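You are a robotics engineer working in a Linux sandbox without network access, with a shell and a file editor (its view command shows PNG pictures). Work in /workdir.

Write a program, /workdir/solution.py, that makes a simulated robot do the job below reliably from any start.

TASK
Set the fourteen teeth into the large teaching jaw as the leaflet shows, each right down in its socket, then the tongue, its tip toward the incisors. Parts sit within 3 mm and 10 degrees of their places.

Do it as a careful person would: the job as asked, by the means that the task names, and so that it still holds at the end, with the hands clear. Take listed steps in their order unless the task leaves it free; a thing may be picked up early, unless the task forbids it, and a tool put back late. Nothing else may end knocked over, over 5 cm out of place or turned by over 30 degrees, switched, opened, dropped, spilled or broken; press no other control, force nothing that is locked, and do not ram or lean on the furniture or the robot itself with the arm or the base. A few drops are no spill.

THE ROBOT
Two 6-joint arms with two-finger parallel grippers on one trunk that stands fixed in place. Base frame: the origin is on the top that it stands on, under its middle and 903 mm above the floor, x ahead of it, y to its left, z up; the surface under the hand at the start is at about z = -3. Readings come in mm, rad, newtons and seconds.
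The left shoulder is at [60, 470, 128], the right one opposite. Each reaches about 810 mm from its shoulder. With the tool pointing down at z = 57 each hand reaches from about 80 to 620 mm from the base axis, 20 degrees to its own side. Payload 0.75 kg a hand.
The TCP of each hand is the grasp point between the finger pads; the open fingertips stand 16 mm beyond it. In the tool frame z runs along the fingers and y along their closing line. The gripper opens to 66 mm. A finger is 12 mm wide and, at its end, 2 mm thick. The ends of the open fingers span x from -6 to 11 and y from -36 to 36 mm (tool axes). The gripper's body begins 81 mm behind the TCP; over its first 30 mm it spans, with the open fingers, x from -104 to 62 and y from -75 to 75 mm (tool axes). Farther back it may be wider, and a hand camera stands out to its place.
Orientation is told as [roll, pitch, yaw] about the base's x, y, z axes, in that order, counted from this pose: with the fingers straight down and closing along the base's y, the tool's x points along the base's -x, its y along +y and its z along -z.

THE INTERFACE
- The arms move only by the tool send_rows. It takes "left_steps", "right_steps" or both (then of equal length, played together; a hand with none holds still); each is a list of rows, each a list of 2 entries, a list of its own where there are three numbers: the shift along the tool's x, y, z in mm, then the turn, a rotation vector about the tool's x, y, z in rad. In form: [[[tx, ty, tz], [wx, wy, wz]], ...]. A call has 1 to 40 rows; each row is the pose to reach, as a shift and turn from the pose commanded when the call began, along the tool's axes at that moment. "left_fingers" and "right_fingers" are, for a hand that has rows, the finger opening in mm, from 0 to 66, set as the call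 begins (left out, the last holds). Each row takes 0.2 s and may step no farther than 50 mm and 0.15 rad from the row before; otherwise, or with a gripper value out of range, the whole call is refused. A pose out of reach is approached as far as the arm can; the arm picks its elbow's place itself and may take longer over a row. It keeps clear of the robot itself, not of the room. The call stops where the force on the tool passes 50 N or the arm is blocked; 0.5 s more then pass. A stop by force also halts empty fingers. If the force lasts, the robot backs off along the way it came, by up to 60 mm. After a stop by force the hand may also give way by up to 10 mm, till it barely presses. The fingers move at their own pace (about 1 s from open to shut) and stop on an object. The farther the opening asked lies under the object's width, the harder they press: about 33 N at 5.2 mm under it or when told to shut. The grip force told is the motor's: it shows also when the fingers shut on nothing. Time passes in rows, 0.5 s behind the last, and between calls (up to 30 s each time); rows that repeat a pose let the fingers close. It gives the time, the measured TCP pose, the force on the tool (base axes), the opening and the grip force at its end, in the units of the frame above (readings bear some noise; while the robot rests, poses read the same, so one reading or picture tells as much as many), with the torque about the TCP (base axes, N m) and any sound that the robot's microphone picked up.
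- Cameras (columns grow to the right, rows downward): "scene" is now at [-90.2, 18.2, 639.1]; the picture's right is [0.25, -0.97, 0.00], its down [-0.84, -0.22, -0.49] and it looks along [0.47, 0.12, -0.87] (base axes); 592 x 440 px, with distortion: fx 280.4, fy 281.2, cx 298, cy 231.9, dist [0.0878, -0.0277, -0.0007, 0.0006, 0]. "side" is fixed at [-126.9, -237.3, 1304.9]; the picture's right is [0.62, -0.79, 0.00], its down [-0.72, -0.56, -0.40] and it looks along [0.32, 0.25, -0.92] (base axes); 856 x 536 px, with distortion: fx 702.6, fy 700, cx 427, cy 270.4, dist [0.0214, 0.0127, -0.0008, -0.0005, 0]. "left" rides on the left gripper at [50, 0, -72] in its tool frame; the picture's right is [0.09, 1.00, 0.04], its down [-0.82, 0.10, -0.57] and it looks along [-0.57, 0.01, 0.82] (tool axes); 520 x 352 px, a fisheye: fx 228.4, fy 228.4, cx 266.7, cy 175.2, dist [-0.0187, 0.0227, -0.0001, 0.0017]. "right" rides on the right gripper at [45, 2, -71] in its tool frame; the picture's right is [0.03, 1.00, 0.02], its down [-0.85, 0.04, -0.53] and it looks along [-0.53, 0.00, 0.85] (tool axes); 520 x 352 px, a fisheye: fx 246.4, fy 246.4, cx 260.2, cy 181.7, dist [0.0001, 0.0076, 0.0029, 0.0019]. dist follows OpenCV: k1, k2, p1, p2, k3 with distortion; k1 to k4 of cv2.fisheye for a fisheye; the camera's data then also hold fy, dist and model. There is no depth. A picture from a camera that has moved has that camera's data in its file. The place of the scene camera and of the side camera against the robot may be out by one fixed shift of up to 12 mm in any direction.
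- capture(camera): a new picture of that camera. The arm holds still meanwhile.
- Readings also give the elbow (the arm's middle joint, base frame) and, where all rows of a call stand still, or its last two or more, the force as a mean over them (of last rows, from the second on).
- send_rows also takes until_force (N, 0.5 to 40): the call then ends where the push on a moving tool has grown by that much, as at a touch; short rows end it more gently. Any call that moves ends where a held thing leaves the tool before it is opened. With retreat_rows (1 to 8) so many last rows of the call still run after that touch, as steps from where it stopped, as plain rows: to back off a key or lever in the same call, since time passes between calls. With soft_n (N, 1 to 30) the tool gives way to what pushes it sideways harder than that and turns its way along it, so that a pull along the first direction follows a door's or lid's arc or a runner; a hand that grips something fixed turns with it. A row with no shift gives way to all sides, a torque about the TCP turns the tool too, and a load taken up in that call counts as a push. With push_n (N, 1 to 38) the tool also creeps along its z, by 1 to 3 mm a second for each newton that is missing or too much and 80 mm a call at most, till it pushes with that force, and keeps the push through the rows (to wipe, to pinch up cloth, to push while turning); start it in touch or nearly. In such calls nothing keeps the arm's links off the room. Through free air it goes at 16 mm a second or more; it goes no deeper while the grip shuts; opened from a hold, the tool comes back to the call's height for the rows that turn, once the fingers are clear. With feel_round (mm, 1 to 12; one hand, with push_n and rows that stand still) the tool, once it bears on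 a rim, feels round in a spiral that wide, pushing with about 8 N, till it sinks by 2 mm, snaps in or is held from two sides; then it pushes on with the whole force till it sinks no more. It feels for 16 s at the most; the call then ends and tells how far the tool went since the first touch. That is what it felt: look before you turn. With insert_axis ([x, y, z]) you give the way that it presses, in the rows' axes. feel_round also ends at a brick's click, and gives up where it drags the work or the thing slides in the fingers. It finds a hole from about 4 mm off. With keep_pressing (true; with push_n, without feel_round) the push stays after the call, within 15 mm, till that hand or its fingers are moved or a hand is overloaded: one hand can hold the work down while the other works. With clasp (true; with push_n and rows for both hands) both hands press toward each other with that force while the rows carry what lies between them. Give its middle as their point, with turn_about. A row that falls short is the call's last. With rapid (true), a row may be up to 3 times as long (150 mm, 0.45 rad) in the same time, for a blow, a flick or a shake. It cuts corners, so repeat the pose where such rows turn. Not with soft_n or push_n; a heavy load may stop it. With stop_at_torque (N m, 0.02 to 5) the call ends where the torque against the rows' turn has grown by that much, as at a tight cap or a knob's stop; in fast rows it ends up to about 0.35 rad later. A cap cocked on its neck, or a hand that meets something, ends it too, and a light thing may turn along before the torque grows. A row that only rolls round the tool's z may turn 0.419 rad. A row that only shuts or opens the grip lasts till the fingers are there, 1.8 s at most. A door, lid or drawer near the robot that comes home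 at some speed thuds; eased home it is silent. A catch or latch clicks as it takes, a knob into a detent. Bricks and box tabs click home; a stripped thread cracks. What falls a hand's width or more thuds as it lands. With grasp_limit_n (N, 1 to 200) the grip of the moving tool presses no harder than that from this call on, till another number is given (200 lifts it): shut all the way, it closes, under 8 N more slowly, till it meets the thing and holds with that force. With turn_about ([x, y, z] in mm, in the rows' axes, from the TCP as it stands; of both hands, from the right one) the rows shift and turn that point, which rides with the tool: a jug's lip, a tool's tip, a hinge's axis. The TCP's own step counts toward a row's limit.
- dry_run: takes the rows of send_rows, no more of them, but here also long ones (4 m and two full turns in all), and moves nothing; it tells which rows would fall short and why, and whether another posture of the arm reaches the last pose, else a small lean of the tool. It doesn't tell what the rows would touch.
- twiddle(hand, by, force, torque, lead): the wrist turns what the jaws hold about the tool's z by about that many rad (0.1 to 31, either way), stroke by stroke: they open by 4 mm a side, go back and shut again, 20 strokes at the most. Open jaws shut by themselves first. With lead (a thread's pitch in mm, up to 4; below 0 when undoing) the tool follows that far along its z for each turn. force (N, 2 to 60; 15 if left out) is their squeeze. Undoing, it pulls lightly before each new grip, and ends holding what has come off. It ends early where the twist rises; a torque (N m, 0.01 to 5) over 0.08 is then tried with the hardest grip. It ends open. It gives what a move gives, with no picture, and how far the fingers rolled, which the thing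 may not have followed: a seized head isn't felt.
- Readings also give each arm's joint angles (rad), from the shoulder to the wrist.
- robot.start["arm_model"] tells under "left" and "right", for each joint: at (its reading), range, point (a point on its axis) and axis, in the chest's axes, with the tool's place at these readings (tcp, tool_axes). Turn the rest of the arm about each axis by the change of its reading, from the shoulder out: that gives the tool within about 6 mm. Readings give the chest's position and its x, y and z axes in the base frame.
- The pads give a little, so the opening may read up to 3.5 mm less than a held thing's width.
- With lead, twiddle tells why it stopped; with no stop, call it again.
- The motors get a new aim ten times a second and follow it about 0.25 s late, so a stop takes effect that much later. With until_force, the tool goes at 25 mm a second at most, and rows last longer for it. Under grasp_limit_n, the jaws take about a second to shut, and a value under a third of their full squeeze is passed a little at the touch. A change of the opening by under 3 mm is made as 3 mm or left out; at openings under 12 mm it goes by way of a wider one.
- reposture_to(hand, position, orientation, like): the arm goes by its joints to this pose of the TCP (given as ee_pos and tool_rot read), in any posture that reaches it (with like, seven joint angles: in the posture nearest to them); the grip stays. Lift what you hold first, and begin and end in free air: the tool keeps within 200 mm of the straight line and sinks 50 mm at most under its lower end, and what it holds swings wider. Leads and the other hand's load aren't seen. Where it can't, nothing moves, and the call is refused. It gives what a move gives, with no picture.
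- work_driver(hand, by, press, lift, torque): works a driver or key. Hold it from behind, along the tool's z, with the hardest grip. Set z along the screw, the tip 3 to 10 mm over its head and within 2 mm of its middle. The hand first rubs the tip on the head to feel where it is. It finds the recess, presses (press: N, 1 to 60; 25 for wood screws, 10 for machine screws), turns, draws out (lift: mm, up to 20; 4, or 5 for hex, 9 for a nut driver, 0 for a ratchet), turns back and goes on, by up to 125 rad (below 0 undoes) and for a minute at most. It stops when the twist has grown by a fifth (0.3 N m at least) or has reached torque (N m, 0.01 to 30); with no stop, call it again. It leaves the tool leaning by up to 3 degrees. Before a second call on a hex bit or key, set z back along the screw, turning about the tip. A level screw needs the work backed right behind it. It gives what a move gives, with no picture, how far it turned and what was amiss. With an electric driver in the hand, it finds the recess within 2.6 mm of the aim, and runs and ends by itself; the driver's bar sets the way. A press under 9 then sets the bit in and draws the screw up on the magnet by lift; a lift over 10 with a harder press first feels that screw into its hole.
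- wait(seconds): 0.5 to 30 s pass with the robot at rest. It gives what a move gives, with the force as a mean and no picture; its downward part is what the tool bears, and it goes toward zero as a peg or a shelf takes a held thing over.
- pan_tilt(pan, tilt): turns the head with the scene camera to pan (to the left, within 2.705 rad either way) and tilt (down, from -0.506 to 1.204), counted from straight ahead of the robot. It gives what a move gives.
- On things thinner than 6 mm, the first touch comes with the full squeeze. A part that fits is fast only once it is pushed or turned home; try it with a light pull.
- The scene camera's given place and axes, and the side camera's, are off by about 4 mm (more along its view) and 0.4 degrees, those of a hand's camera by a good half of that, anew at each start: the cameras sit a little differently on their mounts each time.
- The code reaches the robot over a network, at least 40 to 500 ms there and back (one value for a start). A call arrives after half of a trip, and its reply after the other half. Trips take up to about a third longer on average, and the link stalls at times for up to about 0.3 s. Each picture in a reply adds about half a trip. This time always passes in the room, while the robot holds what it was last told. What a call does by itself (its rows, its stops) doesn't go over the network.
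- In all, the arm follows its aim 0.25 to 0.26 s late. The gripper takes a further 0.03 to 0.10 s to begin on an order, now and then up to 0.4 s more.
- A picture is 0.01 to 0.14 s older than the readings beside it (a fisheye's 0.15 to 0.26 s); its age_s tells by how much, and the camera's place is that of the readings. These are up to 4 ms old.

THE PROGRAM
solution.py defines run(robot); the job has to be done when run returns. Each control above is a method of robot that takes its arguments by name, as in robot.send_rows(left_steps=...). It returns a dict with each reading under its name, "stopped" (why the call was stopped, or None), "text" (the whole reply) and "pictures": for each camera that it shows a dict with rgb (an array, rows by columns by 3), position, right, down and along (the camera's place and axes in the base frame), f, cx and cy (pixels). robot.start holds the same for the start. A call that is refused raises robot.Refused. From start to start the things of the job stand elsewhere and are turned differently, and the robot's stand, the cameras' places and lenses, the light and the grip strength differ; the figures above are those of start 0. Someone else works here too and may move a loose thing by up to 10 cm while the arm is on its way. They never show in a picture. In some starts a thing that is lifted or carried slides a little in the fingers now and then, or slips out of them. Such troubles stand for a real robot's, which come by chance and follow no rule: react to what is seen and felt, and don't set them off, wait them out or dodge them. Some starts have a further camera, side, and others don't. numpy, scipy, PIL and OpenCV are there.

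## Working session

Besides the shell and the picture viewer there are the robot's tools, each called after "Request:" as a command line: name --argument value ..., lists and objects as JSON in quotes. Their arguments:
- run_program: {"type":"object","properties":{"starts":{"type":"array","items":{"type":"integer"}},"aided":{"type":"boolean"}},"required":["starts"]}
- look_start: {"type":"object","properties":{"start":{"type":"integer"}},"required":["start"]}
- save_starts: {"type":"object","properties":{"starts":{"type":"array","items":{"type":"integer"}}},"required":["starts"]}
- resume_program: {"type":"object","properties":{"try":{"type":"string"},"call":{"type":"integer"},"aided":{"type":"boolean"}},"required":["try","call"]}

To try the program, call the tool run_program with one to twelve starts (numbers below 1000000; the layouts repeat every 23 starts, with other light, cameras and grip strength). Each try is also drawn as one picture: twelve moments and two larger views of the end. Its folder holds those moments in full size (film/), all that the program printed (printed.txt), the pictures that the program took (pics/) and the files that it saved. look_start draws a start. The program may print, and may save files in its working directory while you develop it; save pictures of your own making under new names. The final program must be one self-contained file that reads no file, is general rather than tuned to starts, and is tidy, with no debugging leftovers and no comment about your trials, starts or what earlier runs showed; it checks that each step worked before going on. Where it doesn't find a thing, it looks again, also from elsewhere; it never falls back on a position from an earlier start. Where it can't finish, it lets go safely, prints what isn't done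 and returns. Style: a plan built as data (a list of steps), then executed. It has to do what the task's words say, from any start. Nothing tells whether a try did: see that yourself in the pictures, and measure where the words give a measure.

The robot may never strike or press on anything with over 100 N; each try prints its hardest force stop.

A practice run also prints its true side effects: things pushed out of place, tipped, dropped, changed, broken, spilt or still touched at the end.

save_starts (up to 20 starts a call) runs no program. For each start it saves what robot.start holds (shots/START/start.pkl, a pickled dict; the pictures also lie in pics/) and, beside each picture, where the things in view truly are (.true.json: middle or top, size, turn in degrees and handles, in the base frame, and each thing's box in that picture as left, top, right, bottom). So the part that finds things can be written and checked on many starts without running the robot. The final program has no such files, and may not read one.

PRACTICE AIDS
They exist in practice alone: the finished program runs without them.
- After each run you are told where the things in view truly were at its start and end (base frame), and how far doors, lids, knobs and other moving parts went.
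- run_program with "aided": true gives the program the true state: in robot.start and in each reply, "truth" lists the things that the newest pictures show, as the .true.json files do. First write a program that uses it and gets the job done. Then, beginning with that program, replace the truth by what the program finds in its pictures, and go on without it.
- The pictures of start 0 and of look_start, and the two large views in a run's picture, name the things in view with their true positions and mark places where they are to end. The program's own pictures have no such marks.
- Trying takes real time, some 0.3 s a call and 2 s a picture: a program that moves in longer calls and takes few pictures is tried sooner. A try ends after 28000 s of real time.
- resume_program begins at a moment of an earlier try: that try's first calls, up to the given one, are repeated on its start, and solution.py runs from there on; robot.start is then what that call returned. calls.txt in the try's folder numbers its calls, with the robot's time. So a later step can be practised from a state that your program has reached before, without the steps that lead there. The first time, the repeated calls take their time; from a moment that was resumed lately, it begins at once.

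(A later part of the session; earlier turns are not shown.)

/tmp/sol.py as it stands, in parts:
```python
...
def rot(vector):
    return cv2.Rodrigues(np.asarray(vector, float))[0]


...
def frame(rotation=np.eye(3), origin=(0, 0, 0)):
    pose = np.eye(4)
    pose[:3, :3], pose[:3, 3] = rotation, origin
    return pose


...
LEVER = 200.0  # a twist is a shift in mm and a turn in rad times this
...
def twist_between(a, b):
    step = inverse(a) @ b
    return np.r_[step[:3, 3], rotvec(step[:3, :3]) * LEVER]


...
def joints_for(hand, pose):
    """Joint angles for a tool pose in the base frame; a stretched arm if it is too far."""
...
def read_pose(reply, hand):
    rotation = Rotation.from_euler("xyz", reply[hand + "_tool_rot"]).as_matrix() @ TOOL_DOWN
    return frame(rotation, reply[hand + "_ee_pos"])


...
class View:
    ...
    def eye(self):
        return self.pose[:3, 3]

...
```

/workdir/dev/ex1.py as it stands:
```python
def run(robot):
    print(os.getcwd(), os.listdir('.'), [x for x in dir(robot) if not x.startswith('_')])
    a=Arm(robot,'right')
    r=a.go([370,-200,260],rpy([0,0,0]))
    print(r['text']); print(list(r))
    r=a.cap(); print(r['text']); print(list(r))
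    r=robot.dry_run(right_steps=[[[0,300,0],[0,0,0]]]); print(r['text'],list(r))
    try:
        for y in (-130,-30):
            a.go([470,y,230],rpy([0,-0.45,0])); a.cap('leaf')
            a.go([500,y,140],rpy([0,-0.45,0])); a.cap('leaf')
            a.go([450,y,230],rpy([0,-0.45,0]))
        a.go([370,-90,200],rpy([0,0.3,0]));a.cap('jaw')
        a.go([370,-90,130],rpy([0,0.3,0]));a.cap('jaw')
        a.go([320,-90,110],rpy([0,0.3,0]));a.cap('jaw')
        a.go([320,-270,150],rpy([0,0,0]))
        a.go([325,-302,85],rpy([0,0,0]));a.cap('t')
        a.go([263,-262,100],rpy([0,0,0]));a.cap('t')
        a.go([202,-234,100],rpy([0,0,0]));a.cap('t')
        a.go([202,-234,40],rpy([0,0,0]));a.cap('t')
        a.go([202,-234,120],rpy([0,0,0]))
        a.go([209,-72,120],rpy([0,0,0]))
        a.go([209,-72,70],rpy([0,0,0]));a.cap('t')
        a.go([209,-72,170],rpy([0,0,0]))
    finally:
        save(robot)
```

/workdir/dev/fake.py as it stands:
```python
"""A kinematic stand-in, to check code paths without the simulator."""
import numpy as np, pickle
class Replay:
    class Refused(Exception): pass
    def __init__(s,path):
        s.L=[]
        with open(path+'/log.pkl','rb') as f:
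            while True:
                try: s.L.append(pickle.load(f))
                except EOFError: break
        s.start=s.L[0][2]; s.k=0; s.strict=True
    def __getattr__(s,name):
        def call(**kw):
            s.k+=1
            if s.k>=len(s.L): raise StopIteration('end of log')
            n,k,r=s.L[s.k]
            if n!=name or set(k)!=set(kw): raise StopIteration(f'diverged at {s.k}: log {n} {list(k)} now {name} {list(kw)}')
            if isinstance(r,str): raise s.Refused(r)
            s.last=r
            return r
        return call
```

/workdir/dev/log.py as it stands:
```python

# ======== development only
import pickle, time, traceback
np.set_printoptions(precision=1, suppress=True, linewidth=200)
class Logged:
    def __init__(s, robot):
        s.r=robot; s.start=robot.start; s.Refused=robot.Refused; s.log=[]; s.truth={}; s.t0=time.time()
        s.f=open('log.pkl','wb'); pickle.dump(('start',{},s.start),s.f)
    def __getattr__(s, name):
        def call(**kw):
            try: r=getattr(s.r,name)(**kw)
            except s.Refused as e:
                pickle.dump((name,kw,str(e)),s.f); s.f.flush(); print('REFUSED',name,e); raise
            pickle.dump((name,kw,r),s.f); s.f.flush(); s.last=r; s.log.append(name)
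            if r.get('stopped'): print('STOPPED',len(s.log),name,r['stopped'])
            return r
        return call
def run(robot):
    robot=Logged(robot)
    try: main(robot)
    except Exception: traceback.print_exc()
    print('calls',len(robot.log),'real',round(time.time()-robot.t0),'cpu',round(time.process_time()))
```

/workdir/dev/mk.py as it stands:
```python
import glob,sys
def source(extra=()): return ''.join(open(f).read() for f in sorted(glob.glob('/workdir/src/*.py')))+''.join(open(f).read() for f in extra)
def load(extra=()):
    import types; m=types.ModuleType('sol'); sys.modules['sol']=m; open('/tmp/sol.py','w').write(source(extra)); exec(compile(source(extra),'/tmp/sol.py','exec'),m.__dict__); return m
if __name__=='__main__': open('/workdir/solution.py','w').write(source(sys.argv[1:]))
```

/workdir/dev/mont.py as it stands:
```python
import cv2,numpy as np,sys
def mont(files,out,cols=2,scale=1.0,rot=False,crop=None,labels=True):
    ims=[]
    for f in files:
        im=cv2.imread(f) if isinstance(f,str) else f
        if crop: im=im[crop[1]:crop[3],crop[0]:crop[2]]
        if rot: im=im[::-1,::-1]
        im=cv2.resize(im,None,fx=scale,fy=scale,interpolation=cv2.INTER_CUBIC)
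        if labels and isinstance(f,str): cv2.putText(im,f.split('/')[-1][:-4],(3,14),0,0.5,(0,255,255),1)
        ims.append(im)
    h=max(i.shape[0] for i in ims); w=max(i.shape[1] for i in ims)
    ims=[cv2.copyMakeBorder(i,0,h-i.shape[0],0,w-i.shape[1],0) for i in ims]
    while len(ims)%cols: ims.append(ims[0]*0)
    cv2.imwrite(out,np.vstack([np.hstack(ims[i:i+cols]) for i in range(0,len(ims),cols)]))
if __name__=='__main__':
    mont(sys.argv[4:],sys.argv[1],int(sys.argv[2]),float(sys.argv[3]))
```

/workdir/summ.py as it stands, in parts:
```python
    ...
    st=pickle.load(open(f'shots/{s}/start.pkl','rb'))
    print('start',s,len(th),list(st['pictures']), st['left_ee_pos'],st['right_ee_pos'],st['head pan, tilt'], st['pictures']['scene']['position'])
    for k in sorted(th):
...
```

Request:
run_program --starts '[12,0,19]' --aided true

```text
start 12: the program ran to its end; ended at 538 s after 251 calls; force stops 0; side effects: none; picture: runs/010_start12/film.png
truly, at the start (base frame, mm): large incisor middle [257.0, 142.0, 31.0], turned -23.0 degrees; large incisor middle [277.0, -177.0, 31.0], turned -9.0 degrees; large canine middle [320.0, 238.0, 39.0], turned 65.0 degrees; large premolar middle [302.0, -319.0, 10.0], turned 172.0 degrees; large premolar middle [377.0, 158.0, 34.0], turned 69.0 degrees; large molar middle [351.0, -207.0, 28.0], turned 71.0 degrees; large molar middle [361.0, 313.0, 21.0], turned 115.0 degrees; large incisor middle [290.0, -221.0, 31.0], turned 0.0 degrees; large incisor middle [380.0, 236.0, 34.0], turned 54.0 degrees; large canine middle [222.0, -163.0, 36.0], turned -79.0 degrees; large premolar middle [485.0, 245.0, 24.0], turned 115.0 degrees; large premolar middle [396.0, -304.0, 24.0],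 turned 36.0 degrees; large molar middle [421.0, 196.0, 28.0], turned -47.0 degrees; large molar middle [284.0, 117.0, 28.0], turned 11.0 degrees; model tongue middle [427.0, -216.0, 28.0], turned -89.0 degrees; large teaching jaw middle [350.0, -6.0, 32.0], turned -92.0 degrees
truly, at the end (base frame, mm): large incisor middle [257.0, 142.0, 31.0], turned -23.0 degrees; large incisor middle [277.0, -177.0, 31.0], turned -9.0 degrees; large canine middle [320.0, 238.0, 39.0], turned 76.0 degrees; large premolar middle [302.0, -319.0, 10.0], turned 172.0 degrees; large premolar middle [324.0, 50.0, 55.0], turned -147.0 degrees; large molar middle [364.0, -80.0, 56.0], turned 164.0 degrees; large molar middle [361.0, 313.0, 21.0], turned 115.0 degrees; large incisor middle [290.0, -13.0, 58.0], turned 98.0 degrees; large incisor middle [296.0, 21.0, 58.0], turned 60.0 degrees; large canine middle [305.0, -46.0, 56.0], turned 131.0 degrees; large premolar middle [485.0, 245.0, 24.0], turned 115.0 degrees; large premolar middle [396.0, -304.0, 24.0], turned 36.0 degrees; large molar middle [369.0, 67.0, 56.0], turned -168.0 degrees; large molar middle [284.0, 117.0, 28.0], turned 11.0 degrees; model tongue middle [386.0, -7.0, 42.0], turned 178.0 degrees; large teaching jaw middle [350.0, -6.0, 32.0], turned -92.0 degrees
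]F11
 down 0.73 0.71/24 [0.1 0.1 0.6|-2.3 -0.4 0.8] [0.7 -2.5 -0.0|-2.4 -0.5 0.9]
 seated 0.69/44  [1.8 -2.0 0.5|-1.9 -1.7 -0.2]
== 125 canine 5 from the back, right right from [ 165.7 -126.6    0.2] grip y [0. 1. 0.] tilt 0 cost 3.1
 hover 0.8 1.0 0.89/47 [-0.5 -0.4 -0.1|-0.1 -0.2 0.1]
 at 0.84 [1.2 2.6 0.4] 1 0.79/78 [0.0 -0.1 -0.3|0.3 -0.2 0.1]
 held w 14.8 of 16.1 F 14.0 0.86/44 [0.3 -0.7 0.1|0.8 -0.6 -1.8]
 above 0.73 0.76/38 [0.1 0.3 0.1|-0.2 0.3 0.8]
 z21:[-1.   0.8 20.2]F1 z9:[-0.9  1.5  9.1]F4 z3:[-0.5  0.9  2.6]F2 z0:[-0.2  0.4 -0.4]F4 z-2:[-0.2  0.4 -0.3]F4 z-4:[-0.3  0.8 -0.3]F5
 down 0.7 0.93/21 [-0.1 0.2 -0.2|0.4 1.7 0.7] [-2.2 0.9 -0.2|0.6 1.8 0.5]
 seated 0.89/34  [-1.5 -1.5 1.3|-1.8 1.3 0.3]
== 150 incisor 6 from the back, left left from [-250.2   23.6    2.5] grip y [ 1. -0.  0.] tilt 0 cost 3.1
 hover 0.73 0.6 0.72/33 [0.2 -0.4 0.2|-0.2 0.1 -1.2]
 at 0.69 [1.2 0.8 1.4] 6 0.86/54 [-0.3 -0.1 0.1|0.1 0.2 -1.9]
 held w 14.8 of 15.9 F 13.0 0.80/32 [-0.0 0.1 -0.1|-0.7 -0.5 -1.6]
 above 0.74 0.72/31 [-0.1 -0.4 0.2|-2.4 0.2 0.2]
 z17:[-0.2  1.  15.7]F2 z8:[-0.5  0.4  7. ]F1 z3:[ 0.2 -0.3  3.1]F1 z0:[-0.1  0.   1.1]F3 z-2:[-0.2 -0.8 -1.3]F2 z-4:[-0.2 -0.8 -1.4]F6
 down 0.75 0.71/13 [0.3 1.1 -0.8|-2.2 0.1 1.0] [0.1 -1.1 -1.7|-2.4 0.2 0.9]
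 seated 0.59/27  [-0.2 -5.5 -4.7|-7.6 0.0 0.6]
== 185 incisor 7 from the back, right right from [224.2 -54.4  -0.1] grip y [-0. -1.  0.] tilt 0 cost 3.2
 hover 0.94 1.9 0.88/41 [0.2 -0.3 0.0|0.0 -0.6 0.0]
 at 0.83 [1.3 2.4 0.9] 6 0.56/70 [0.3 0.3 -0.5|-0.3 0.4 0.5]
 held w 12.5 of 13.6 F 14.5 0.83/42 [0.0 2.1 0.1|-0.0 -0.1 -2.8]
 above 0.73 0.81/36 [0.0 0.2 -0.0|-0.3 -0.1 0.1]
 z17:[-0.5  0.5 16.1]F2 z8:[ 0.1 -0.9  7.8]F2 z3:[ 0.  -0.3  3.5]F2 z0:[ 0.5 -0.1  0.8]F7 z-2:[ 0.5 -0.1  0.7]F12 z-4:[ 0.4 -0.   0.7]F13
 down 0.73 0.76/22 [0.1 -0.0 -0.1|-0.4 -0.8 0.2] [1.0 -0.3 0.9|-0.3 -0.7 0.2]
 seated 0.85/31  [-0.9 -0.5 1.2|-1.0 1.7 0.2]
== 221 tongue right from [213.   85.6   2.7] grip y [0. 1. 0.] tilt 10 cost 3.1
 hover 0.8 1.8 0.85/70 [0.1 0.3 0.2|0.0 -0.3 -0.4]
 at 0.71 [0.5 0.7 0.7] 0 0.73/70 [-0.2 -0.1 -0.3|0.1 0.1 0.0]
 held w 49.1 of 51.5 F 12.9 0.68/58 [0.1 -0.2 -0.3|1.6 0.3 -0.4]
 above 0.74 0.71/59 [0.2 0.3 -0.1|-1.4 -0.7 0.6]
 z10:[1.1 1.6 8. ]F1 z5:[ 1.4 -0.3  2.9]F-2 z3:[-0.  -0.2  1.7]F-0 z0:[-0.1 -0.2  1.4]F1 z-2:[-0.3  0.1  0.8]F9 z-4:[-0.4 -0.   0.9]F4
 down 0.72 0.74/59 [0.1 0.0 0.2|0.5 -2.1 -0.2] [0.8 0.0 0.7|0.1 -1.8 -0.3]
 seated 0.83/70  [0.9 -0.1 0.7|-0.1 -2.1 -0.2]
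calls 251 real 579 cpu 36

start 0: the program ran to its end; ended at 384 s after 198 calls; force stops 0; side effects: none; picture: runs/010_start0/film.png
truly, at the start (base frame, mm): large incisor middle [257.0, 207.0, 37.0], turned -117.0 degrees; large incisor middle [304.0, -123.0, 34.0], turned -83.0 degrees; large canine middle [313.0, 261.0, 39.0], turned 149.0 degrees; large premolar middle [199.0, -148.0, 27.0], turned 130.0 degrees; large premolar middle [483.0, 166.0, 35.0], turned 102.0 degrees; large molar middle [341.0, -180.0, 32.0], turned -16.0 degrees; large molar middle [511.0, 304.0, 24.0], turned -179.0 degrees; large incisor middle [287.0, -205.0, 34.0], turned -163.0 degrees; large incisor middle [403.0, 274.0, 34.0], turned -15.0 degrees; large canine middle [268.0, -122.0, 39.0], turned 102.0 degrees; large premolar middle [214.0, 278.0, 27.0], turned -169.0 degrees; large premolar middle [189.0, 12.0, 6.0], turned 89.0 degrees; large molar middle [480.0, 259.0, 32.0], turned -2.0 degrees; large molar middle [374.0, 240.0, 32.0], turned 84.0 degrees; model tongue middle [440.0, -189.0, 31.0], turned -91.0 degrees; large teaching jaw middle [357.0, 31.0, 35.0], turned -91.0 degrees
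truly, at the end (base frame, mm): large incisor middle [299.0, 59.0, 62.0], turned -113.0 degrees; large incisor middle [304.0, -123.0, 34.0], turned -83.0 degrees; large canine middle [295.0, 289.0, 13.0], turned 77.0 degrees; large premolar middle [199.0, -148.0, 27.0], turned 130.0 degrees; large premolar middle [483.0, 166.0, 35.0], turned 102.0 degrees; large molar middle [341.0, -180.0, 32.0], turned -16.0 degrees; large molar middle [511.0, 304.0, 24.0], turned -179.0 degrees; large incisor middle [287.0, -205.0, 34.0], turned -163.0 degrees; large incisor middle [321.0, 161.0, 17.0], turned -160.0 degrees; large canine middle [268.0, -122.0, 39.0], turned 102.0 degrees; large premolar middle [328.0, 89.0, 60.0], turned 32.0 degrees; large premolar middle [189.0, 12.0, 6.0], turned 89.0 degrees; large molar middle [435.0, 242.0, 16.0], turned 104.0 degrees; large molar middle [376.0, 107.0, 61.0], turned 12.0 degrees; model tongue middle [394.0, 30.0, 46.0], turned 179.0 degrees; large teaching jaw middle [357.0, 31.0, 35.0], turned -91.0 degrees
r 0.84 1.6 0.00/69 [0.0 -0.0 0.0|0.0 0.0 0.0]
 at 0.79 [1.4 1.  0.7] 6 0.00/80 [0.0 -0.0 0.0|0.0 0.0 0.0]
 held w 0.0 of 29.9 F 15.5 0.00/46 [0.0 0.0 -0.0|0.0 0.0 0.0]
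== 80 premolar 4 from the back, left left from [-238.9 -144.4   -7.5] grip y [0. 1. 0.] tilt 0 cost 2.7
 hover 0.85 2.7 0.89/49 [0.2 0.3 0.2|-0.0 0.4 0.8]
 at 0.87 [0.8 0.3 0.3] 0 0.82/75 [-0.1 -0.0 0.2|0.1 0.4 0.8]
 held w 22.2 of 23.2 F 16.5 0.80/44 [-0.9 0.9 0.0|-1.6 0.4 1.8]
 above 0.83 0.82/44 [-0.1 0.0 0.1|0.6 -0.5 0.2]
 z18:[-0.7 -0.2 16.6]F2 z8:[-0.2  0.9  7.6]F1 z3:[-0.1  1.1  3.9]F-1 z0:[ 0.2  0.4 -0.6]F2 z-2:[ 0.3  0.5 -0.7]F-0 z-4:[ 0.3  0.7 -0.8]F1
 down 0.76 0.88/27 [0.4 0.1 -0.2|1.0 -2.1 0.1] [2.5 1.5 -0.7|1.1 -2.0 -0.1]
 seated 0.83/43  [2.1 1.7 -1.2|1.5 -1.6 -0.1]
== 106 canine 5 from the back, left left from [-224.2  -46.9    0. ] grip y [0. 1. 0.] tilt 10 cost 3.2
 hover 0.82 1.7 0.06/39 [-0.2 0.0 -0.0|0.1 0.2 0.0]
 at 0.87 [0.5 1.  0.6] 4 0.04/62 [0.1 0.0 0.0|0.1 -0.2 0.1]
 held w 0.0 of 16.9 F 18.7 0.00/0 [1.4 0.7 -1.4|-1.1 -9.9 -1.5]
== 120 incisor 6 from the back, left left from [-238.4   40.8   -0.4] grip y [ 1. -0.  0.] tilt 0 cost 3.1
 hover 0.65 1.5 0.00/36 [-0.0 0.0 0.0|-0.0 -0.0 -0.0]
 at 0.56 [0.9 1.  0.6] 3 0.04/61 [0.6 -0.1 0.2|0.0 0.1 -0.2]
 held w 0.0 of 16.7 F 20.5 0.12/23 [-0.6 -0.2 -0.0|-0.3 1.5 0.2]
== 133 incisor 6 from the back, left left from [-170.4 -100.8    2. ] grip y [-1.  0.  0.] tilt 0 cost 3.1
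 hover 0.92 1.9 0.72/30 [0.3 0.3 0.0|0.1 -0.2 1.5]
 at 0.8 [0.8 1.2 0.3] 1 0.72/53 [0.0 0.2 -0.0|-0.2 -0.4 2.3]
 held w 15.6 of 16.7 F 12.4 0.80/32 [0.1 -0.3 -0.1|0.7 1.0 7.9]
 above 0.81 0.54/31 [0.5 -0.9 -0.5|1.6 1.1 1.6]
 z17:[ 0.8 -0.3 17. ]F1 z8:[-0.1  1.3  8.4]F0 z3:[-0.1  0.8  3.6]F2 z0:[0.1 0.4 1.8]F5 z-2:[0.2 0.2 0.6]F6 z-4:[ 0.6  0.  -0.8]F7
 down 0.86 0.72/16 [0.4 -0.3 -0.0|-0.0 1.6 2.2] [-0.2 -0.5 -0.6|-0.0 1.6 2.0]
 seated 0.77/30  [-0.5 0.1 0.3|0.2 1.0 1.8]
== 161 tongue right from [212.6  85.7   2.4] grip y [0. 1. 0.] tilt 30 cost 4.4
 hover 0.77 2.2 0.70/70 [0.4 -0.3 0.1|0.1 0.0 -0.4]
 at 0.8 [1.4 0.7 0.3] 6 0.70/70 [0.2 0.1 -0.1|-0.0 -0.1 -0.0]
 held w 52.2 of 54.2 F 12.9 0.68/59 [-0.3 -0.3 -0.3|0.7 0.3 0.1]
 above 0.76 0.64/60 [-0.4 0.1 -0.1|0.1 -1.3 0.1]
 z10:[-0.6  0.3  8.4]F1 z5:[-0.8 -0.2  3.4]F1 z3:[-0.4  0.5  0.5]F-1 z0:[-0.5  0.2  0.7]F4 z-2:[-0.5  0.2  0.7]F5 z-4:[-0.5  0.1  0.6]F7
 down 0.7 0.69/60 [-0.5 0.0 0.6|-1.2 -3.2 0.1] [0.5 -0.5 1.4|-1.5 -3.0 -0.0]
 seated 0.81/70  [1.3 -0.7 1.6|-1.3 -4.2 0.1]
calls 198 real 408 cpu 31

start 19: the program ran to its end; ended at 472 s after 241 calls; force stops 0; side effects: none; picture: runs/010_start19/film.png
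truly, at the start (base frame, mm): large incisor middle [217.0, 221.0, 34.0], turned 157.0 degrees; large incisor middle [320.0, -111.0, 34.0], turned -133.0 degrees; large canine middle [277.0, 283.0, 42.0], turned 94.0 degrees; large premolar middle [434.0, -230.0, 34.0], turned -31.0 degrees; large premolar middle [451.0, 218.0, 27.0], turned -114.0 degrees; large molar middle [484.0, 87.0, 14.0], turned -83.0 degrees; large molar middle [251.0, 238.0, 31.0], turned 48.0 degrees; large incisor middle [321.0, -211.0, 37.0], turned -9.0 degrees; large incisor middle [338.0, 289.0, 37.0], turned -41.0 degrees; large canine middle [258.0, -138.0, 42.0], turned -95.0 degrees; large premolar middle [168.0, 249.0, 27.0], turned -178.0 degrees; large premolar middle [271.0, -241.0, 34.0], turned -178.0 degrees; large molar middle [368.0, 262.0, 31.0], turned 90.0 degrees; large molar middle [313.0, 232.0, 31.0], turned 16.0 degrees; model tongue middle [447.0, -162.0, 30.0], turned -84.0 degrees; large teaching jaw middle [341.0, 40.0, 35.0], turned -84.0 degrees
truly, at the end (base frame, mm): large incisor middle [282.0, 61.0, 61.0], turned 71.0 degrees; large incisor middle [320.0, -111.0, 34.0], turned -133.0 degrees; large canine middle [277.0, 283.0, 42.0], turned 94.0 degrees; large premolar middle [434.0, -230.0, 34.0], turned -31.0 degrees; large premolar middle [451.0, 218.0, 27.0], turned -114.0 degrees; large molar middle [484.0, 87.0, 14.0], turned -84.0 degrees; large molar middle [382.0, 126.0, 60.0], turned 12.0 degrees; large incisor middle [321.0, -211.0, 36.0], turned 3.0 degrees; large incisor middle [279.0, 43.0, 61.0], turned -92.0 degrees; large canine middle [301.0, -6.0, 60.0], turned 140.0 degrees; large premolar middle [307.0, 93.0, 59.0], turned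 -141.0 degrees; large premolar middle [271.0, -241.0, 34.0], turned -178.0 degrees; large molar middle [368.0, 262.0, 31.0], turned 90.0 degrees; large molar middle [350.0, 117.0, 60.0], turned -160.0 degrees; model tongue middle [377.0, 45.0, 46.0], turned -174.0 degrees; large teaching jaw middle [341.0, 40.0, 35.0], turned -84.0 degrees
 down 0.72 0.81/18 [0.1 -0.0 0.2|-0.2 -0.5 1.7] [1.5 0.3 0.2|0.1 -0.5 1.6]
 seated 0.79/50  [2.8 0.4 0.5|-0.0 -2.3 1.1]
== 119 canine 5 from the back, right right from [ 170.1 -101.     2.7] grip y [-0. -1.  0.] tilt 0 cost 3.2
 hover 0.9 1.5 0.93/35 [0.0 0.0 0.0|0.2 0.1 0.8]
 at 0.72 [0.7 0.5 0.5] 0 0.91/60 [0.3 -0.2 -0.3|0.1 0.1 -0.5]
 held w 15.4 of 16.4 F 13.9 0.82/37 [0.5 0.3 -0.2|-0.6 2.3 -0.8]
 above 0.79 0.61/38 [-0.0 0.2 -0.1|-0.6 0.0 -1.1]
 z21:[ 0.4 -0.5 18.5]F2 z9:[ 0.2 -0.1  7.2]F2 z3:[ 0.1 -0.3  1.1]F1 z0:[-0.4  0.2 -1.1]F5 z-2:[-0.4 -0.4 -1.1]F2 z-4:[-0.3 -0.7 -1.2]F8
 down 0.72 0.65/17 [0.3 0.4 -0.4|3.0 -2.6 -1.1] [2.9 2.7 -1.2|2.6 -2.7 -1.3]
 seated 0.80/32  [2.6 1.2 -0.1|1.7 -2.7 -0.5]
== 146 incisor 6 from the back, left left from [-194.2 -105.2   -0.4] grip y [ 1. -0.  0.] tilt 0 cost 3.2
 hover 0.88 0.6 0.89/41 [-0.1 0.1 0.1|0.1 -0.2 1.3]
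 at 0.82 [0.6 1.  0.6] 5 0.83/72 [0.2 -0.1 -0.2|0.4 0.3 -0.1]
 held w 15.0 of 16.2 F 13.1 0.74/37 [0.6 -0.0 -0.1|-0.1 0.8 -0.4]
 above 0.83 0.71/37 [-0.1 -0.0 -0.0|-0.9 0.6 0.6]
 z17:[ 0.8  0.7 14.8]F2 z8:[ 0.7 -0.4  6. ]F2 z3:[ 0.4 -0.   1.6]F2 z0:[ 0.  -0.1 -0.5]F2 z-2:[ 0.1 -0.2 -0.5]F8 z-4:[-0.1 -0.4 -0.5]F12
 down 0.85 0.77/17 [0.2 -0.1 -0.1|0.0 -0.1 -0.5] [0.0 -0.3 -0.3|-0.0 -0.1 -0.7]
 seated 0.87/33  [0.1 -0.2 -1.6|-0.1 0.2 0.4]
== 175 incisor 7 from the back, left left from [-250.2   22.9    3.3] grip y [-0. -1.  0.] tilt 0 cost 3.2
 hover 0.71 2.0 0.91/31 [-0.4 -0.3 0.3|0.1 0.1 0.3]
 at 0.71 [0.7 1.8 0.7] 3 0.66/40 [0.3 0.4 -0.6|-0.5 0.0 -0.2]
 held w 12.8 of 13.8 F 14.0 0.75/19 [0.3 0.3 -0.0|-1.0 2.1 0.8]
 above 0.74 0.83/42 [-0.9 -0.1 0.7|0.4 -0.9 0.1]
 z17:[ 0.1 -0.2 17.1]F2 z8:[-0.7 -0.3  6.7]F2 z3:[-0.4 -0.2  2.7]F3 z0:[-0.6 -0.4  0.5]F0 z-2:[-0.5 -0.4  0.6]F5 z-4:[-0.5 -0.5  0.5]F7
 down 0.68 0.68/24 [0.4 -0.0 -0.3|0.2 0.9 -0.4] [-1.0 0.4 0.4|0.1 1.1 -0.5]
 seated 0.95/31  [-1.2 0.8 0.5|0.8 1.4 0.1]
== 203 tongue right from [212.8  85.3   2.4] grip y [0. 1. 0.] tilt 20 cost 3.6
 hover 0.62 1.3 0.89/70 [0.3 -0.5 -0.0|-0.0 0.2 -0.2]
 at 0.73 [1.1 1.2 2.3] 6 0.79/68 [0.2 -0.3 -0.2|0.0 -0.2 -0.0]
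 held w 50.6 of 52.6 F 13.2 0.69/54 [0.1 -1.1 -0.3|1.7 0.4 -0.4]
 above 0.76 0.75/59 [-0.2 0.1 -0.2|0.2 -1.2 0.2]
 z10:[ 0.1 -0.8  7.5]F1 z5:[-0.4 -1.3  6.5]F-3 z3:[-0.7 -0.7  3.5]F-1 z0:[-0.1 -0.4  0.3]F4 z-2:[-0.2 -0.4  0.3]F6 z-4:[-0.3 -0.5  0.1]F12
 down 0.7 0.76/58 [0.0 0.1 0.1|-0.1 -2.5 0.3] [0.6 -0.0 0.4|-0.0 -2.0 0.3]
 seated 0.85/70  [0.9 -0.3 0.8|-0.5 -3.1 0.3]
calls 241 real 524 cpu 33
```

```bash
cd /workdir && head -14 runs/010_start0/printed.txt | cut -c1-220; grep -h -A7 "== .* molar" runs/010_start1[29]/printed.txt | grep -E "held|seated|z" | cut -c1-220; ls runs/010_start0/film runs/010_start0/pics | head -50 | tr '\n' ' '
```

```text
15 parts 1.0159966779776877
== 41 molar 2 from the back, left left from [-204.6   13.3    0.3] grip y [-0. -1.  0.] tilt 0 cost 2.7
 hover 0.77 0.7 0.94/68 [0.2 -0.2 0.0|0.1 -0.1 -0.2]
 at 0.62 [1.4 0.3 0.3] 0 0.83/72 [-0.1 0.1 -0.1|0.0 -0.4 -0.5]
 held w 29.1 of 29.9 F 12.8 0.83/49 [-0.2 0.3 0.3|-0.9 -0.3 0.1]
 above 0.74 0.79/49 [0.0 0.1 -0.3|-0.2 -0.0 0.5]
 z15:[ 0.7 -0.7 14.4]F2 z7:[-0.   1.2  5. ]F2 z3:[0.7 0.7 2.1]F2 z0:[1.  0.4 0. ]F2 z-2:[ 0.5 -0.2 -2.5]F6 z-4:[ 0.5 -0.6 -2.6]F5
 down 0.73 0.81/36 [-0.2 0.1 -0.0|0.5 0.3 -1.5] [-0.1 -0.1 -2.5|0.5 0.3 -1.7]
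 seated 0.80/70  [-0.6 0.0 -2.6|0.8 1.0 -0.2]
== 66 molar 1 from the back, left left from [-226.3  115.7    1.3] grip y [0. 1. 0.] tilt 10 cost 2.7
 hover 0.84 1.6 0.00/69 [0.0 -0.0 0.0|0.0 0.0 0.0]
 at 0.79 [1.4 1.  0.7] 6 0.00/80 [0.0 -0.0 0.0|0.0 0.0 0.0]
 held w 0.0 of 29.9 F 15.5 0.00/46 [0.0 0.0 -0.0|0.0 0.0 0.0]
== 80 premolar 4 from the back, left left from [-238.9 -144.4   -7.5] grip y [0. 1. 0.] tilt 0 cost 2.7
 held w 27.7 of 28.5 F 13.8 0.81/50 [0.0 -1.0 -0.1|1.7 0.3 1.7]
 z15:[-0.2  0.9 13.3]F1 z7:[ 1.5 -0.4  5.6]F2 z3:[1.  0.4 1.8]F2 z0:[ 0.7  0.3 -1.1]F2 z-2:[ 0.5 -0.1 -2.4]F3 z-4:[ 0.4 -0.1 -2.5]F6
 seated 0.82/70  [2.5 0.9 -2.7|1.0 -2.9 0.5]
 held w 27.3 of 28.5 F 12.9 0.84/51 [0.1 -2.4 0.1|2.4 -0.2 -0.7]
 z15:[-1.3 -0.9 14.9]F2 z7:[-0.7 -1.   5.7]F1 z3:[-0.2 -1.2  2.6]F2 z0:[-0.7 -0.5 -0.9]F2 z-2:[-0.7 -0.3 -1.9]F3 z-4:[-0.7 -0.3 -1.9]F7
 seated 0.69/66  [1.9 0.6 -1.8|0.4 -3.3 -1.5]
 held w 27.9 of 29.0 F 13.0 0.88/39 [0.2 -1.3 0.5|1.2 0.1 -1.9]
 z15:[ 0.2 -1.2 15.4]F1 z7:[-0.3  0.3  8.2]F2 z3:[ 0.  -0.8  2.5]F2 z0:[-0.1 -0.4  0.6]F2 z-2:[-0.3 -0.2 -1.1]F2 z-4:[-0.4  0.1 -2.1]F2
 seated 0.81/70  [1.8 0.2 -2.0|0.5 -2.5 -0.2]
 held w 27.9 of 29.0 F 13.7 0.88/47 [-0.6 0.9 0.1|-1.6 0.1 -0.2]
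 z15:[-0.   0.4 14.3]F1 z7:[-1.2 -0.1  6.8]F2 z3:[-0.4 -0.9  2.2]F2 z0:[ 0.2 -0.5 -0.9]F2 z-2:[ 0.1 -0.3 -1.9]F6 z-4:[ 0.4 -0.6 -1.9]F8
 seated 0.80/50  [0.0 0.2 -2.2|0.9 -0.4 -0.6]
runs/010_start0/film: 00_0s.png 01_16s.png 02_40s.png 03_69s.png 04_90s.png 05_121s.png 06_161s.png 07_197s.png 08_233s.png 09_274s.png 10_327s.png 11_384s.png  runs/010_start0/pics: 000_left.json 000_left.png 000_right.json 000_right.png 000_scene.json 000_scene.png 000_side.json 000_side.png 008_scene.json 008_scene.png 011_right.json 011_right.png 013_right.json 013_right.png 016_right.json 016_right.png 019_right.json 019_right.png 021_right.json 021_right.png 025_right.json 025_right.png 028_right.json 028_right.png 031_right.json 031_right.png 036_left.json 036_left.png 038_left.json 038_left.png 041_left.json 041_left.png 044_left.json 044_left.png 046_left.json 
```

View /workdir/runs/010_start0/film.png

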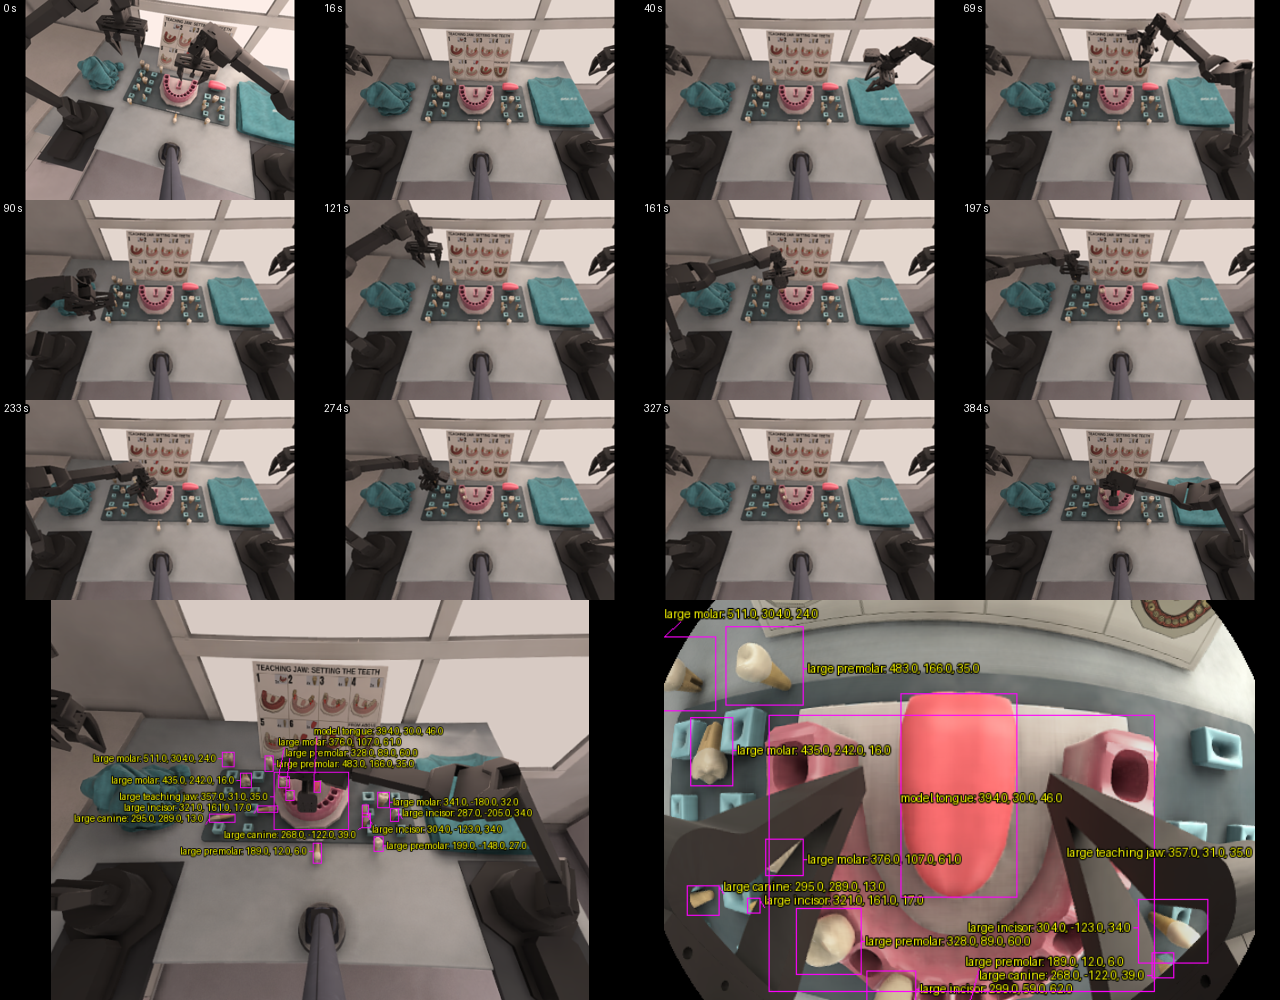

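```bash
cd /workdir && cat > dev/track.py <<'E'
"""print when things changed place, from an aided log"""
import sys; sys.path.insert(0,'dev'); from fake import *
np.set_printoptions(precision=0,suppress=True,linewidth=200)
r=Replay(sys.argv[1]); a,b=(int(sys.argv[2]),int(sys.argv[3])) if len(sys.argv)>2 else (0,9999); seen=[]; last=r.start
for k,(n,kw,rep) in enumerate(r.L):
    if isinstance(rep,str): continue
    if 'time_s' in rep: last=rep
    new=[t for t in rep.get('truth',[]) if 'centre' in t and not any(t['name']==u['name'] and np.abs(np.subtract(t['centre'],u['centre'])).max()<1.5 for u in seen)]
    seen+=new
    if a<=k<=b and (new or len(sys.argv)>2): print(k,n,[x for x in kw if 'steps' in x],len(kw.get('left_steps',kw.get('right_steps',[]))),last['time_s'],np.array(last['left_ee_pos']),np.array(last['right_ee_pos']),[(t['name'][6:],t['centre'],t['tilt']) for t in new][:4])
E
python3 dev/track.py runs/010_start0 38 72
```

```text
38 send_rows ['left_steps'] 22 121.1 [428. 249. 219.] [ 280. -448.  299.] []
39 capture [] 0 121.1 [428. 249. 219.] [ 280. -448.  299.] []
40 send_rows ['left_steps'] 15 125.1 [467. 132. 210.] [ 280. -448.  299.] []
41 capture [] 0 125.1 [467. 132. 210.] [ 280. -448.  299.] []
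42 send_rows ['left_steps'] 18 144.5 [377. 241. 104.] [ 280. -448.  298.] []
43 capture [] 0 144.5 [377. 241. 104.] [ 280. -448.  298.] []
44 send_rows ['left_steps'] 3 145.9 [378. 242.  88.] [ 280. -448.  298.] []
45 send_rows ['left_steps'] 6 147.7 [377. 242.  58.] [ 280. -448.  298.] []
46 capture [] 0 147.7 [377. 242.  58.] [ 280. -448.  298.] []
47 send_rows ['left_steps'] 6 150.3 [377. 242.  57.] [ 280. -448.  298.] []
48 send_rows ['left_steps'] 7 152.3 [377. 242. 101.] [ 280. -448.  298.] [('molar', [374.0, 240.0, 76.0], 1)]
49 capture [] 0 152.3 [377. 242. 101.] [ 280. -448.  298.] []
50 send_rows ['left_steps'] 15 156.2 [378. 112. 152.] [ 280. -448.  298.] [('molar', [375.0, 108.0, 127.0], 0)]
51 send_rows ['left_steps'] 5 157.8 [377. 111. 123.] [ 280. -448.  298.] [('molar', [374.0, 107.0, 98.0], 0)]
52 capture [] 0 157.8 [377. 111. 123.] [ 280. -448.  298.] []
53 send_rows ['left_steps'] 2 159.0 [377. 111. 120.] [ 280. -448.  298.] [('molar', [374.0, 107.0, 95.0], 0)]
54 send_rows ['left_steps'] 2 160.0 [377. 112. 118.] [ 280. -448.  298.] [('molar', [374.0, 108.0, 93.0], 0)]
55 send_rows ['left_steps'] 2 161.0 [379. 112. 120.] [ 280. -448.  298.] [('molar', [376.0, 108.0, 96.0], 0)]
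56 send_rows ['left_steps'] 5 162.6 [379. 111. 103.] [ 280. -448.  298.] [('molar', [376.0, 107.0, 78.0], 0)]
57 send_rows ['left_steps'] 3 163.8 [378. 113.  94.] [ 280. -448.  298.] [('molar', [375.0, 109.0, 69.0], 0)]
58 send_rows ['left_steps'] 2 164.8 [379. 113.  91.] [ 280. -448.  298.] [('molar', [376.0, 109.0, 66.0], 0)]
59 send_rows ['left_steps'] 2 165.8 [379. 112.  89.] [ 280. -448.  298.] [('molar', [376.0, 109.0, 64.0], 0)]
60 send_rows ['left_steps'] 2 166.8 [378. 112.  86.] [ 280. -448.  298.] [('molar', [376.0, 108.0, 61.0], 0)]
61 send_rows ['left_steps'] 2 167.8 [379. 111.  86.] [ 280. -448.  298.] []
62 capture [] 0 167.8 [379. 111.  86.] [ 280. -448.  298.] []
63 send_rows ['left_steps'] 6 170.0 [379. 110.  86.] [ 280. -448.  298.] []
64 send_rows ['left_steps'] 8 172.2 [380. 110. 126.] [ 280. -448.  298.] []
65 send_rows ['left_steps'] 6 174.4 [379. 110. 127.] [ 280. -448.  298.] []
66 capture [] 0 174.4 [379. 110. 127.] [ 280. -448.  298.] []
67 send_rows ['left_steps'] 36 183.6 [481. 263. 104.] [ 280. -448.  298.] [('canine', [295.0, 289.0, 13.0], 83), ('incisor', [321.0, 161.0, 17.0], 111), ('molar', [435.0, 241.0, 16.0], 77)]
68 capture [] 0 183.6 [481. 263. 104.] [ 280. -448.  298.] []
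69 send_rows ['left_steps'] 3 185.2 [482. 264.  88.] [ 280. -448.  298.] []
70 send_rows ['left_steps'] 6 187.0 [482. 263.  59.] [ 280. -448.  298.] []
71 send_rows ['left_steps'] 2 188.0 [481. 262.  59.] [ 280. -448.  298.] []
72 send_rows ['left_steps'] 2 189.0 [482. 262.  58.] [ 280. -448.  298.] []
```

```bash
cd /workdir && python3 - <<'E'
import sys; sys.path.insert(0,'dev')
import mk; mk.load(); from sol import *
from fake import *
np.set_printoptions(precision=2,suppress=True,linewidth=200)
r=Replay('runs/010_start0')
n,kw,rep=r.L[67]; print(rep['text'][:900]); T=read_pose(r.L[65][2],'left')
for s in kw['left_steps'][::2]:
    P=T@frame(rot(s[1]),s[0]); print(P[:3,3].round(),joints_for('left',P))
E
```

```text
time_s: 183.6
left_ee_pos: [481.3, 263.2, 104.2]
left_tool_rot: [0.065, -0.167, -0.079]
left_contact_force: [5.2, -2.7, -0.2]
left_wrist_torque: [0.01, 0.1, -0.06]
left_width: 65.9
left_grip_force: 0.1
left_joint angles: [0.511, 0.346, 0.0, 1.527, -0.141, 1.148, 0.487]
left_elbow: [197.1, 392.9, 390.0]
right_ee_pos: [279.9, -448.5, 298.5]
right_tool_rot: [0.002, -0.193, 0.098]
right_contact_force: [1.9, -0.3, 1.8]
right_wrist_torque: [-0.02, -0.03, 0.05]
right_width: 65.9
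right_grip_force: 0.0
right_joint angles: [0.096, -0.552, 0.0, 1.854, 0.002, 1.648, -0.002]
right_elbow: [-46.0, -480.0, 415.1]
left joints allow a turn about the tool's z of: [3.491, -2.443]
chest position: [0.0, 0.2, 128.1]
chest axes: [[1.0, 0.0, 0.0], [0.0, 1.0, 0.0], [0.0, 0.0, 1.0]]
head pan, tilt: [0.002, 0.998]
[379. 110. 127.] [ 0.87  0.49  1.21 -0.06  1.49 -2.06]
[386. 120. 122.] [ 0.85  0.48  1.24 -0.06  1.47 -1.97]
[394. 128. 120.] [ 0.83  0.48  1.26 -0.07  1.45 -1.82]
[405. 140. 118.] [ 0.8   0.46  1.28 -0.08  1.43 -1.6 ]
[411. 148. 117.] [ 0.78  0.46  1.3  -0.08  1.41 -1.47]
[418. 156. 116.] [ 0.76  0.45  1.32 -0.09  1.39 -1.33]
[425. 164. 115.] [ 0.74  0.44  1.33 -0.1   1.37 -1.18]
[431. 173. 114.] [ 0.72  0.43  1.35 -0.1   1.35 -1.02]
[438. 183. 113.] [ 0.69  0.42  1.37 -0.11  1.33 -0.86]
[444. 193. 111.] [ 0.67  0.41  1.39 -0.12  1.31 -0.7 ]
[451. 203. 110.] [ 0.65  0.4   1.41 -0.12  1.29 -0.54]
[456. 213. 109.] [ 0.63  0.4   1.43 -0.13  1.27 -0.38]
[461. 222. 108.] [ 0.61  0.39  1.45 -0.13  1.25 -0.23]
[466. 231. 107.] [ 0.59  0.38  1.46 -0.14  1.23 -0.09]
[470. 240. 106.] [ 0.57  0.37  1.48 -0.15  1.21  0.04]
[476. 254. 105.] [ 0.54  0.36  1.5  -0.15  1.18  0.26]
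[481. 264. 104.] [ 0.52  0.35  1.52 -0.16  1.16  0.42]
[483. 269. 103.] [ 0.51  0.35  1.53 -0.16  1.15  0.5 ]
```

```bash
cd /workdir && ls runs/010_start0/pics/*.png | sed -n '24,32p' | tr '\n' ' '; python3 dev/mont.py v/a.png 3 1.1 $(ls runs/010_start0/pics/*.png | sed -n '23,28p')
```

```text
runs/010_start0/pics/065_left.png runs/010_start0/pics/068_left.png runs/010_start0/pics/079_left.png runs/010_start0/pics/084_left.png runs/010_start0/pics/087_left.png runs/010_start0/pics/096_left.png runs/010_start0/pics/100_left.png runs/010_start0/pics/102_left.png runs/010_start0/pics/107_left.png 
```

View /workdir/v/a.png

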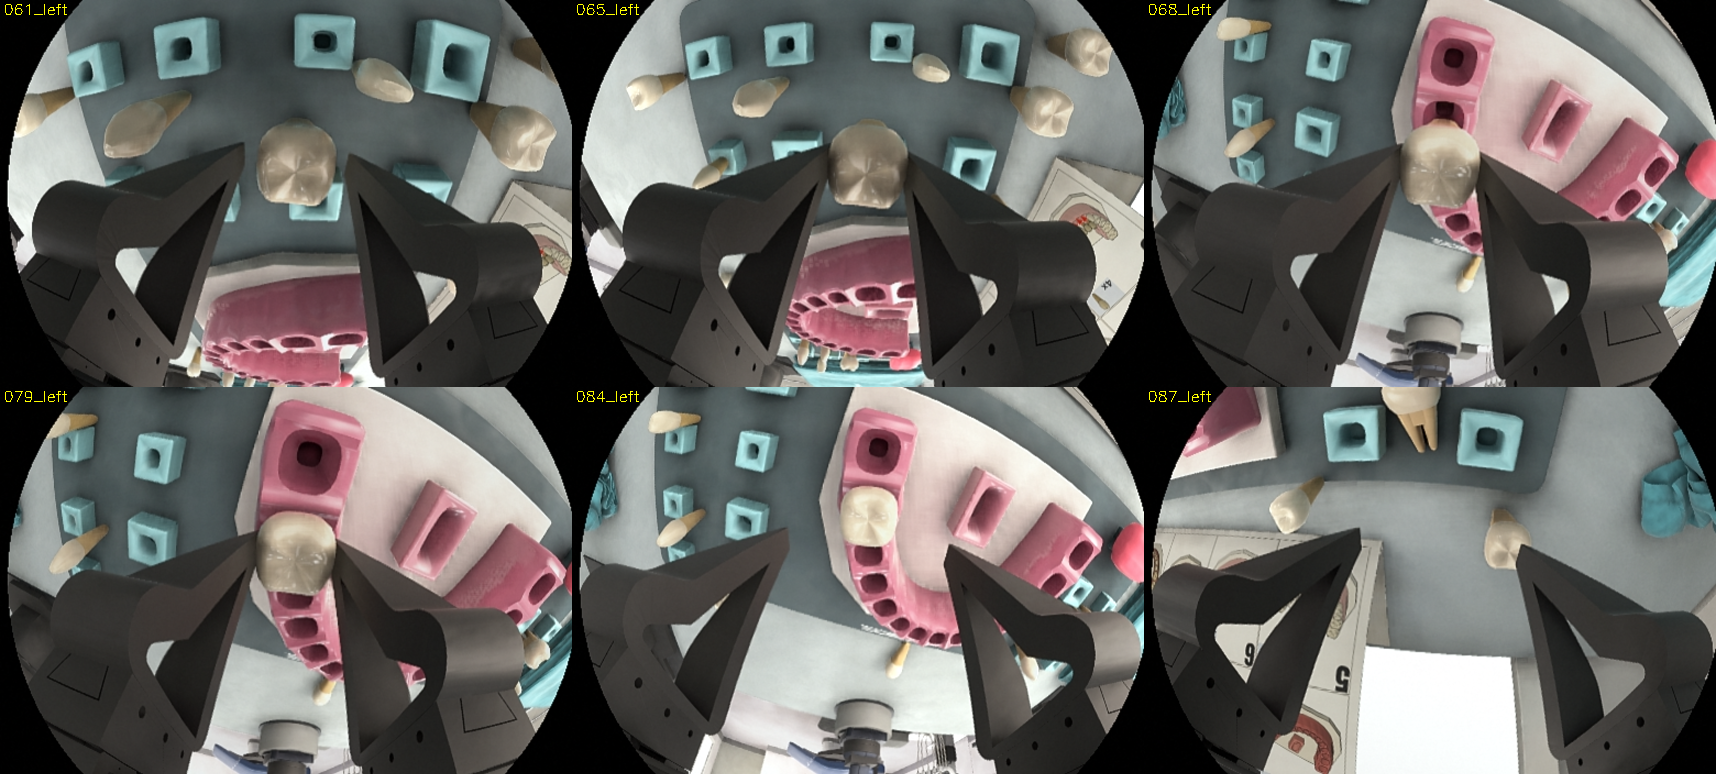

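```bash
cd /workdir && sed -n '64,70p' runs/010_start0/calls.txt | cut -c1-150; python3 - <<'E'
import sys; sys.path.insert(0,'dev')
from fake import *
r=Replay('runs/010_start0'); rows=r.L[67][1]['left_steps']
open('dev/x3.py','w').write(f'''
ROWS={rows!r}
def main(robot):
    P=[frame(rot(s[1]),s[0]) for s in ROWS]; last=np.eye(4); seen=[]
    for k in range(0,36,3):
        st=[twist_between(last,p) for p in P[k:k+3]]; last=P[k+2]
        rep=robot.send_rows(left_steps=[[s[:3].tolist(),(s[3:]/LEVER).tolist()] for s in st])
        new=[(t['name'][6:],t['centre'],t['tilt']) for t in rep['truth'] if t['centre'] not in seen]; seen+=[t['centre'] for t in rep['truth']]
        print(k,rep['left_ee_pos'],new if k else '')
''')
E
python3 dev/mk.py dev/log.py dev/x3.py
```

```text
64 172.2 s send_rows
65 174.4 s send_rows
66 174.5 s capture
67 183.6 s send_rows
68 183.7 s capture
69 185.2 s send_rows
70 187.0 s send_rows
```

Request:
resume_program --try "010_start0" --call 66 --aided true

```text
start 0: the program ran to its end; ended at 189 s after 12 calls; force stops 0; side effects: none; picture: runs/011_start0/film.png
truly, at the start (base frame, mm): large incisor middle [257.0, 207.0, 37.0], turned -117.0 degrees; large incisor middle [304.0, -123.0, 34.0], turned -83.0 degrees; large canine middle [313.0, 261.0, 39.0], turned 149.0 degrees; large premolar middle [199.0, -148.0, 27.0], turned 130.0 degrees; large premolar middle [483.0, 166.0, 35.0], turned 102.0 degrees; large molar middle [341.0, -180.0, 32.0], turned -16.0 degrees; large molar middle [511.0, 304.0, 24.0], turned -179.0 degrees; large incisor middle [287.0, -205.0, 34.0], turned -163.0 degrees; large incisor middle [403.0, 274.0, 34.0], turned -15.0 degrees; large canine middle [268.0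, -122.0, 39.0], turned 102.0 degrees; large premolar middle [214.0, 278.0, 27.0], turned -169.0 degrees; large premolar middle [189.0, 12.0, 6.0], turned 89.0 degrees; large molar middle [480.0, 259.0, 32.0], turned -2.0 degrees; large molar middle [374.0, 240.0, 32.0], turned 84.0 degrees; model tongue middle [440.0, -189.0, 31.0], turned -91.0 degrees; large teaching jaw middle [357.0, 31.0, 35.0], turned -91.0 degrees
truly, at the end (base frame, mm): large incisor middle [257.0, 207.0, 37.0], turned -105.0 degrees; large incisor middle [304.0, -123.0, 34.0], turned -83.0 degrees; large canine middle [287.0, 288.0, 13.0], turned 175.0 degrees; large premolar middle [199.0, -148.0, 27.0], turned 130.0 degrees; large premolar middle [483.0, 166.0, 35.0], turned 102.0 degrees; large molar middle [341.0, -180.0, 32.0], turned -16.0 degrees; large molar middle [511.0, 304.0, 24.0], turned -179.0 degrees; large incisor middle [287.0, -205.0, 34.0], turned -163.0 degrees; large incisor middle [369.0, 229.0, 11.0], turned -5.0 degrees; large canine middle [268.0, -122.0, 39.0], turned 102.0 degrees; large premolar middle [214.0, 278.0, 27.0], turned -169.0 degrees; large premolar middle [189.0, 12.0, 6.0], turned 89.0 degrees; large molar middle [436.0, 249.0, 16.0], turned -99.0 degrees; large molar middle [376.0, 107.0, 61.0], turned 12.0 degrees; model tongue middle [440.0, -189.0, 31.0], turned -91.0 degrees; large teaching jaw middle [357.0, 31.0, 35.0], turned -91.0 degrees
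0 [383.7, 114.5, 125.3] 
3 [396.6, 129.7, 123.4] []
6 [408.5, 143.0, 119.9] []
9 [420.8, 155.3, 117.6] []
12 [430.7, 169.4, 116.1] []
15 [440.5, 183.0, 115.4] []
18 [449.3, 196.8, 112.9] []
21 [458.5, 210.9, 110.2] []
24 [466.2, 224.9, 108.7] []
27 [474.1, 239.7, 106.7] [('molar', [463.0, 234.0, 34.0], 174)]
30 [480.1, 256.1, 104.9] [('canine', [287.0, 288.0, 13.0], 84), ('incisor', [369.0, 229.0, 11.0], 83), ('molar', [435.0, 248.0, 16.0], 77)]
33 [482.4, 263.6, 103.8] [('molar', [436.0, 249.0, 16.0], 77)]
calls 12 real 11 cpu 0
```

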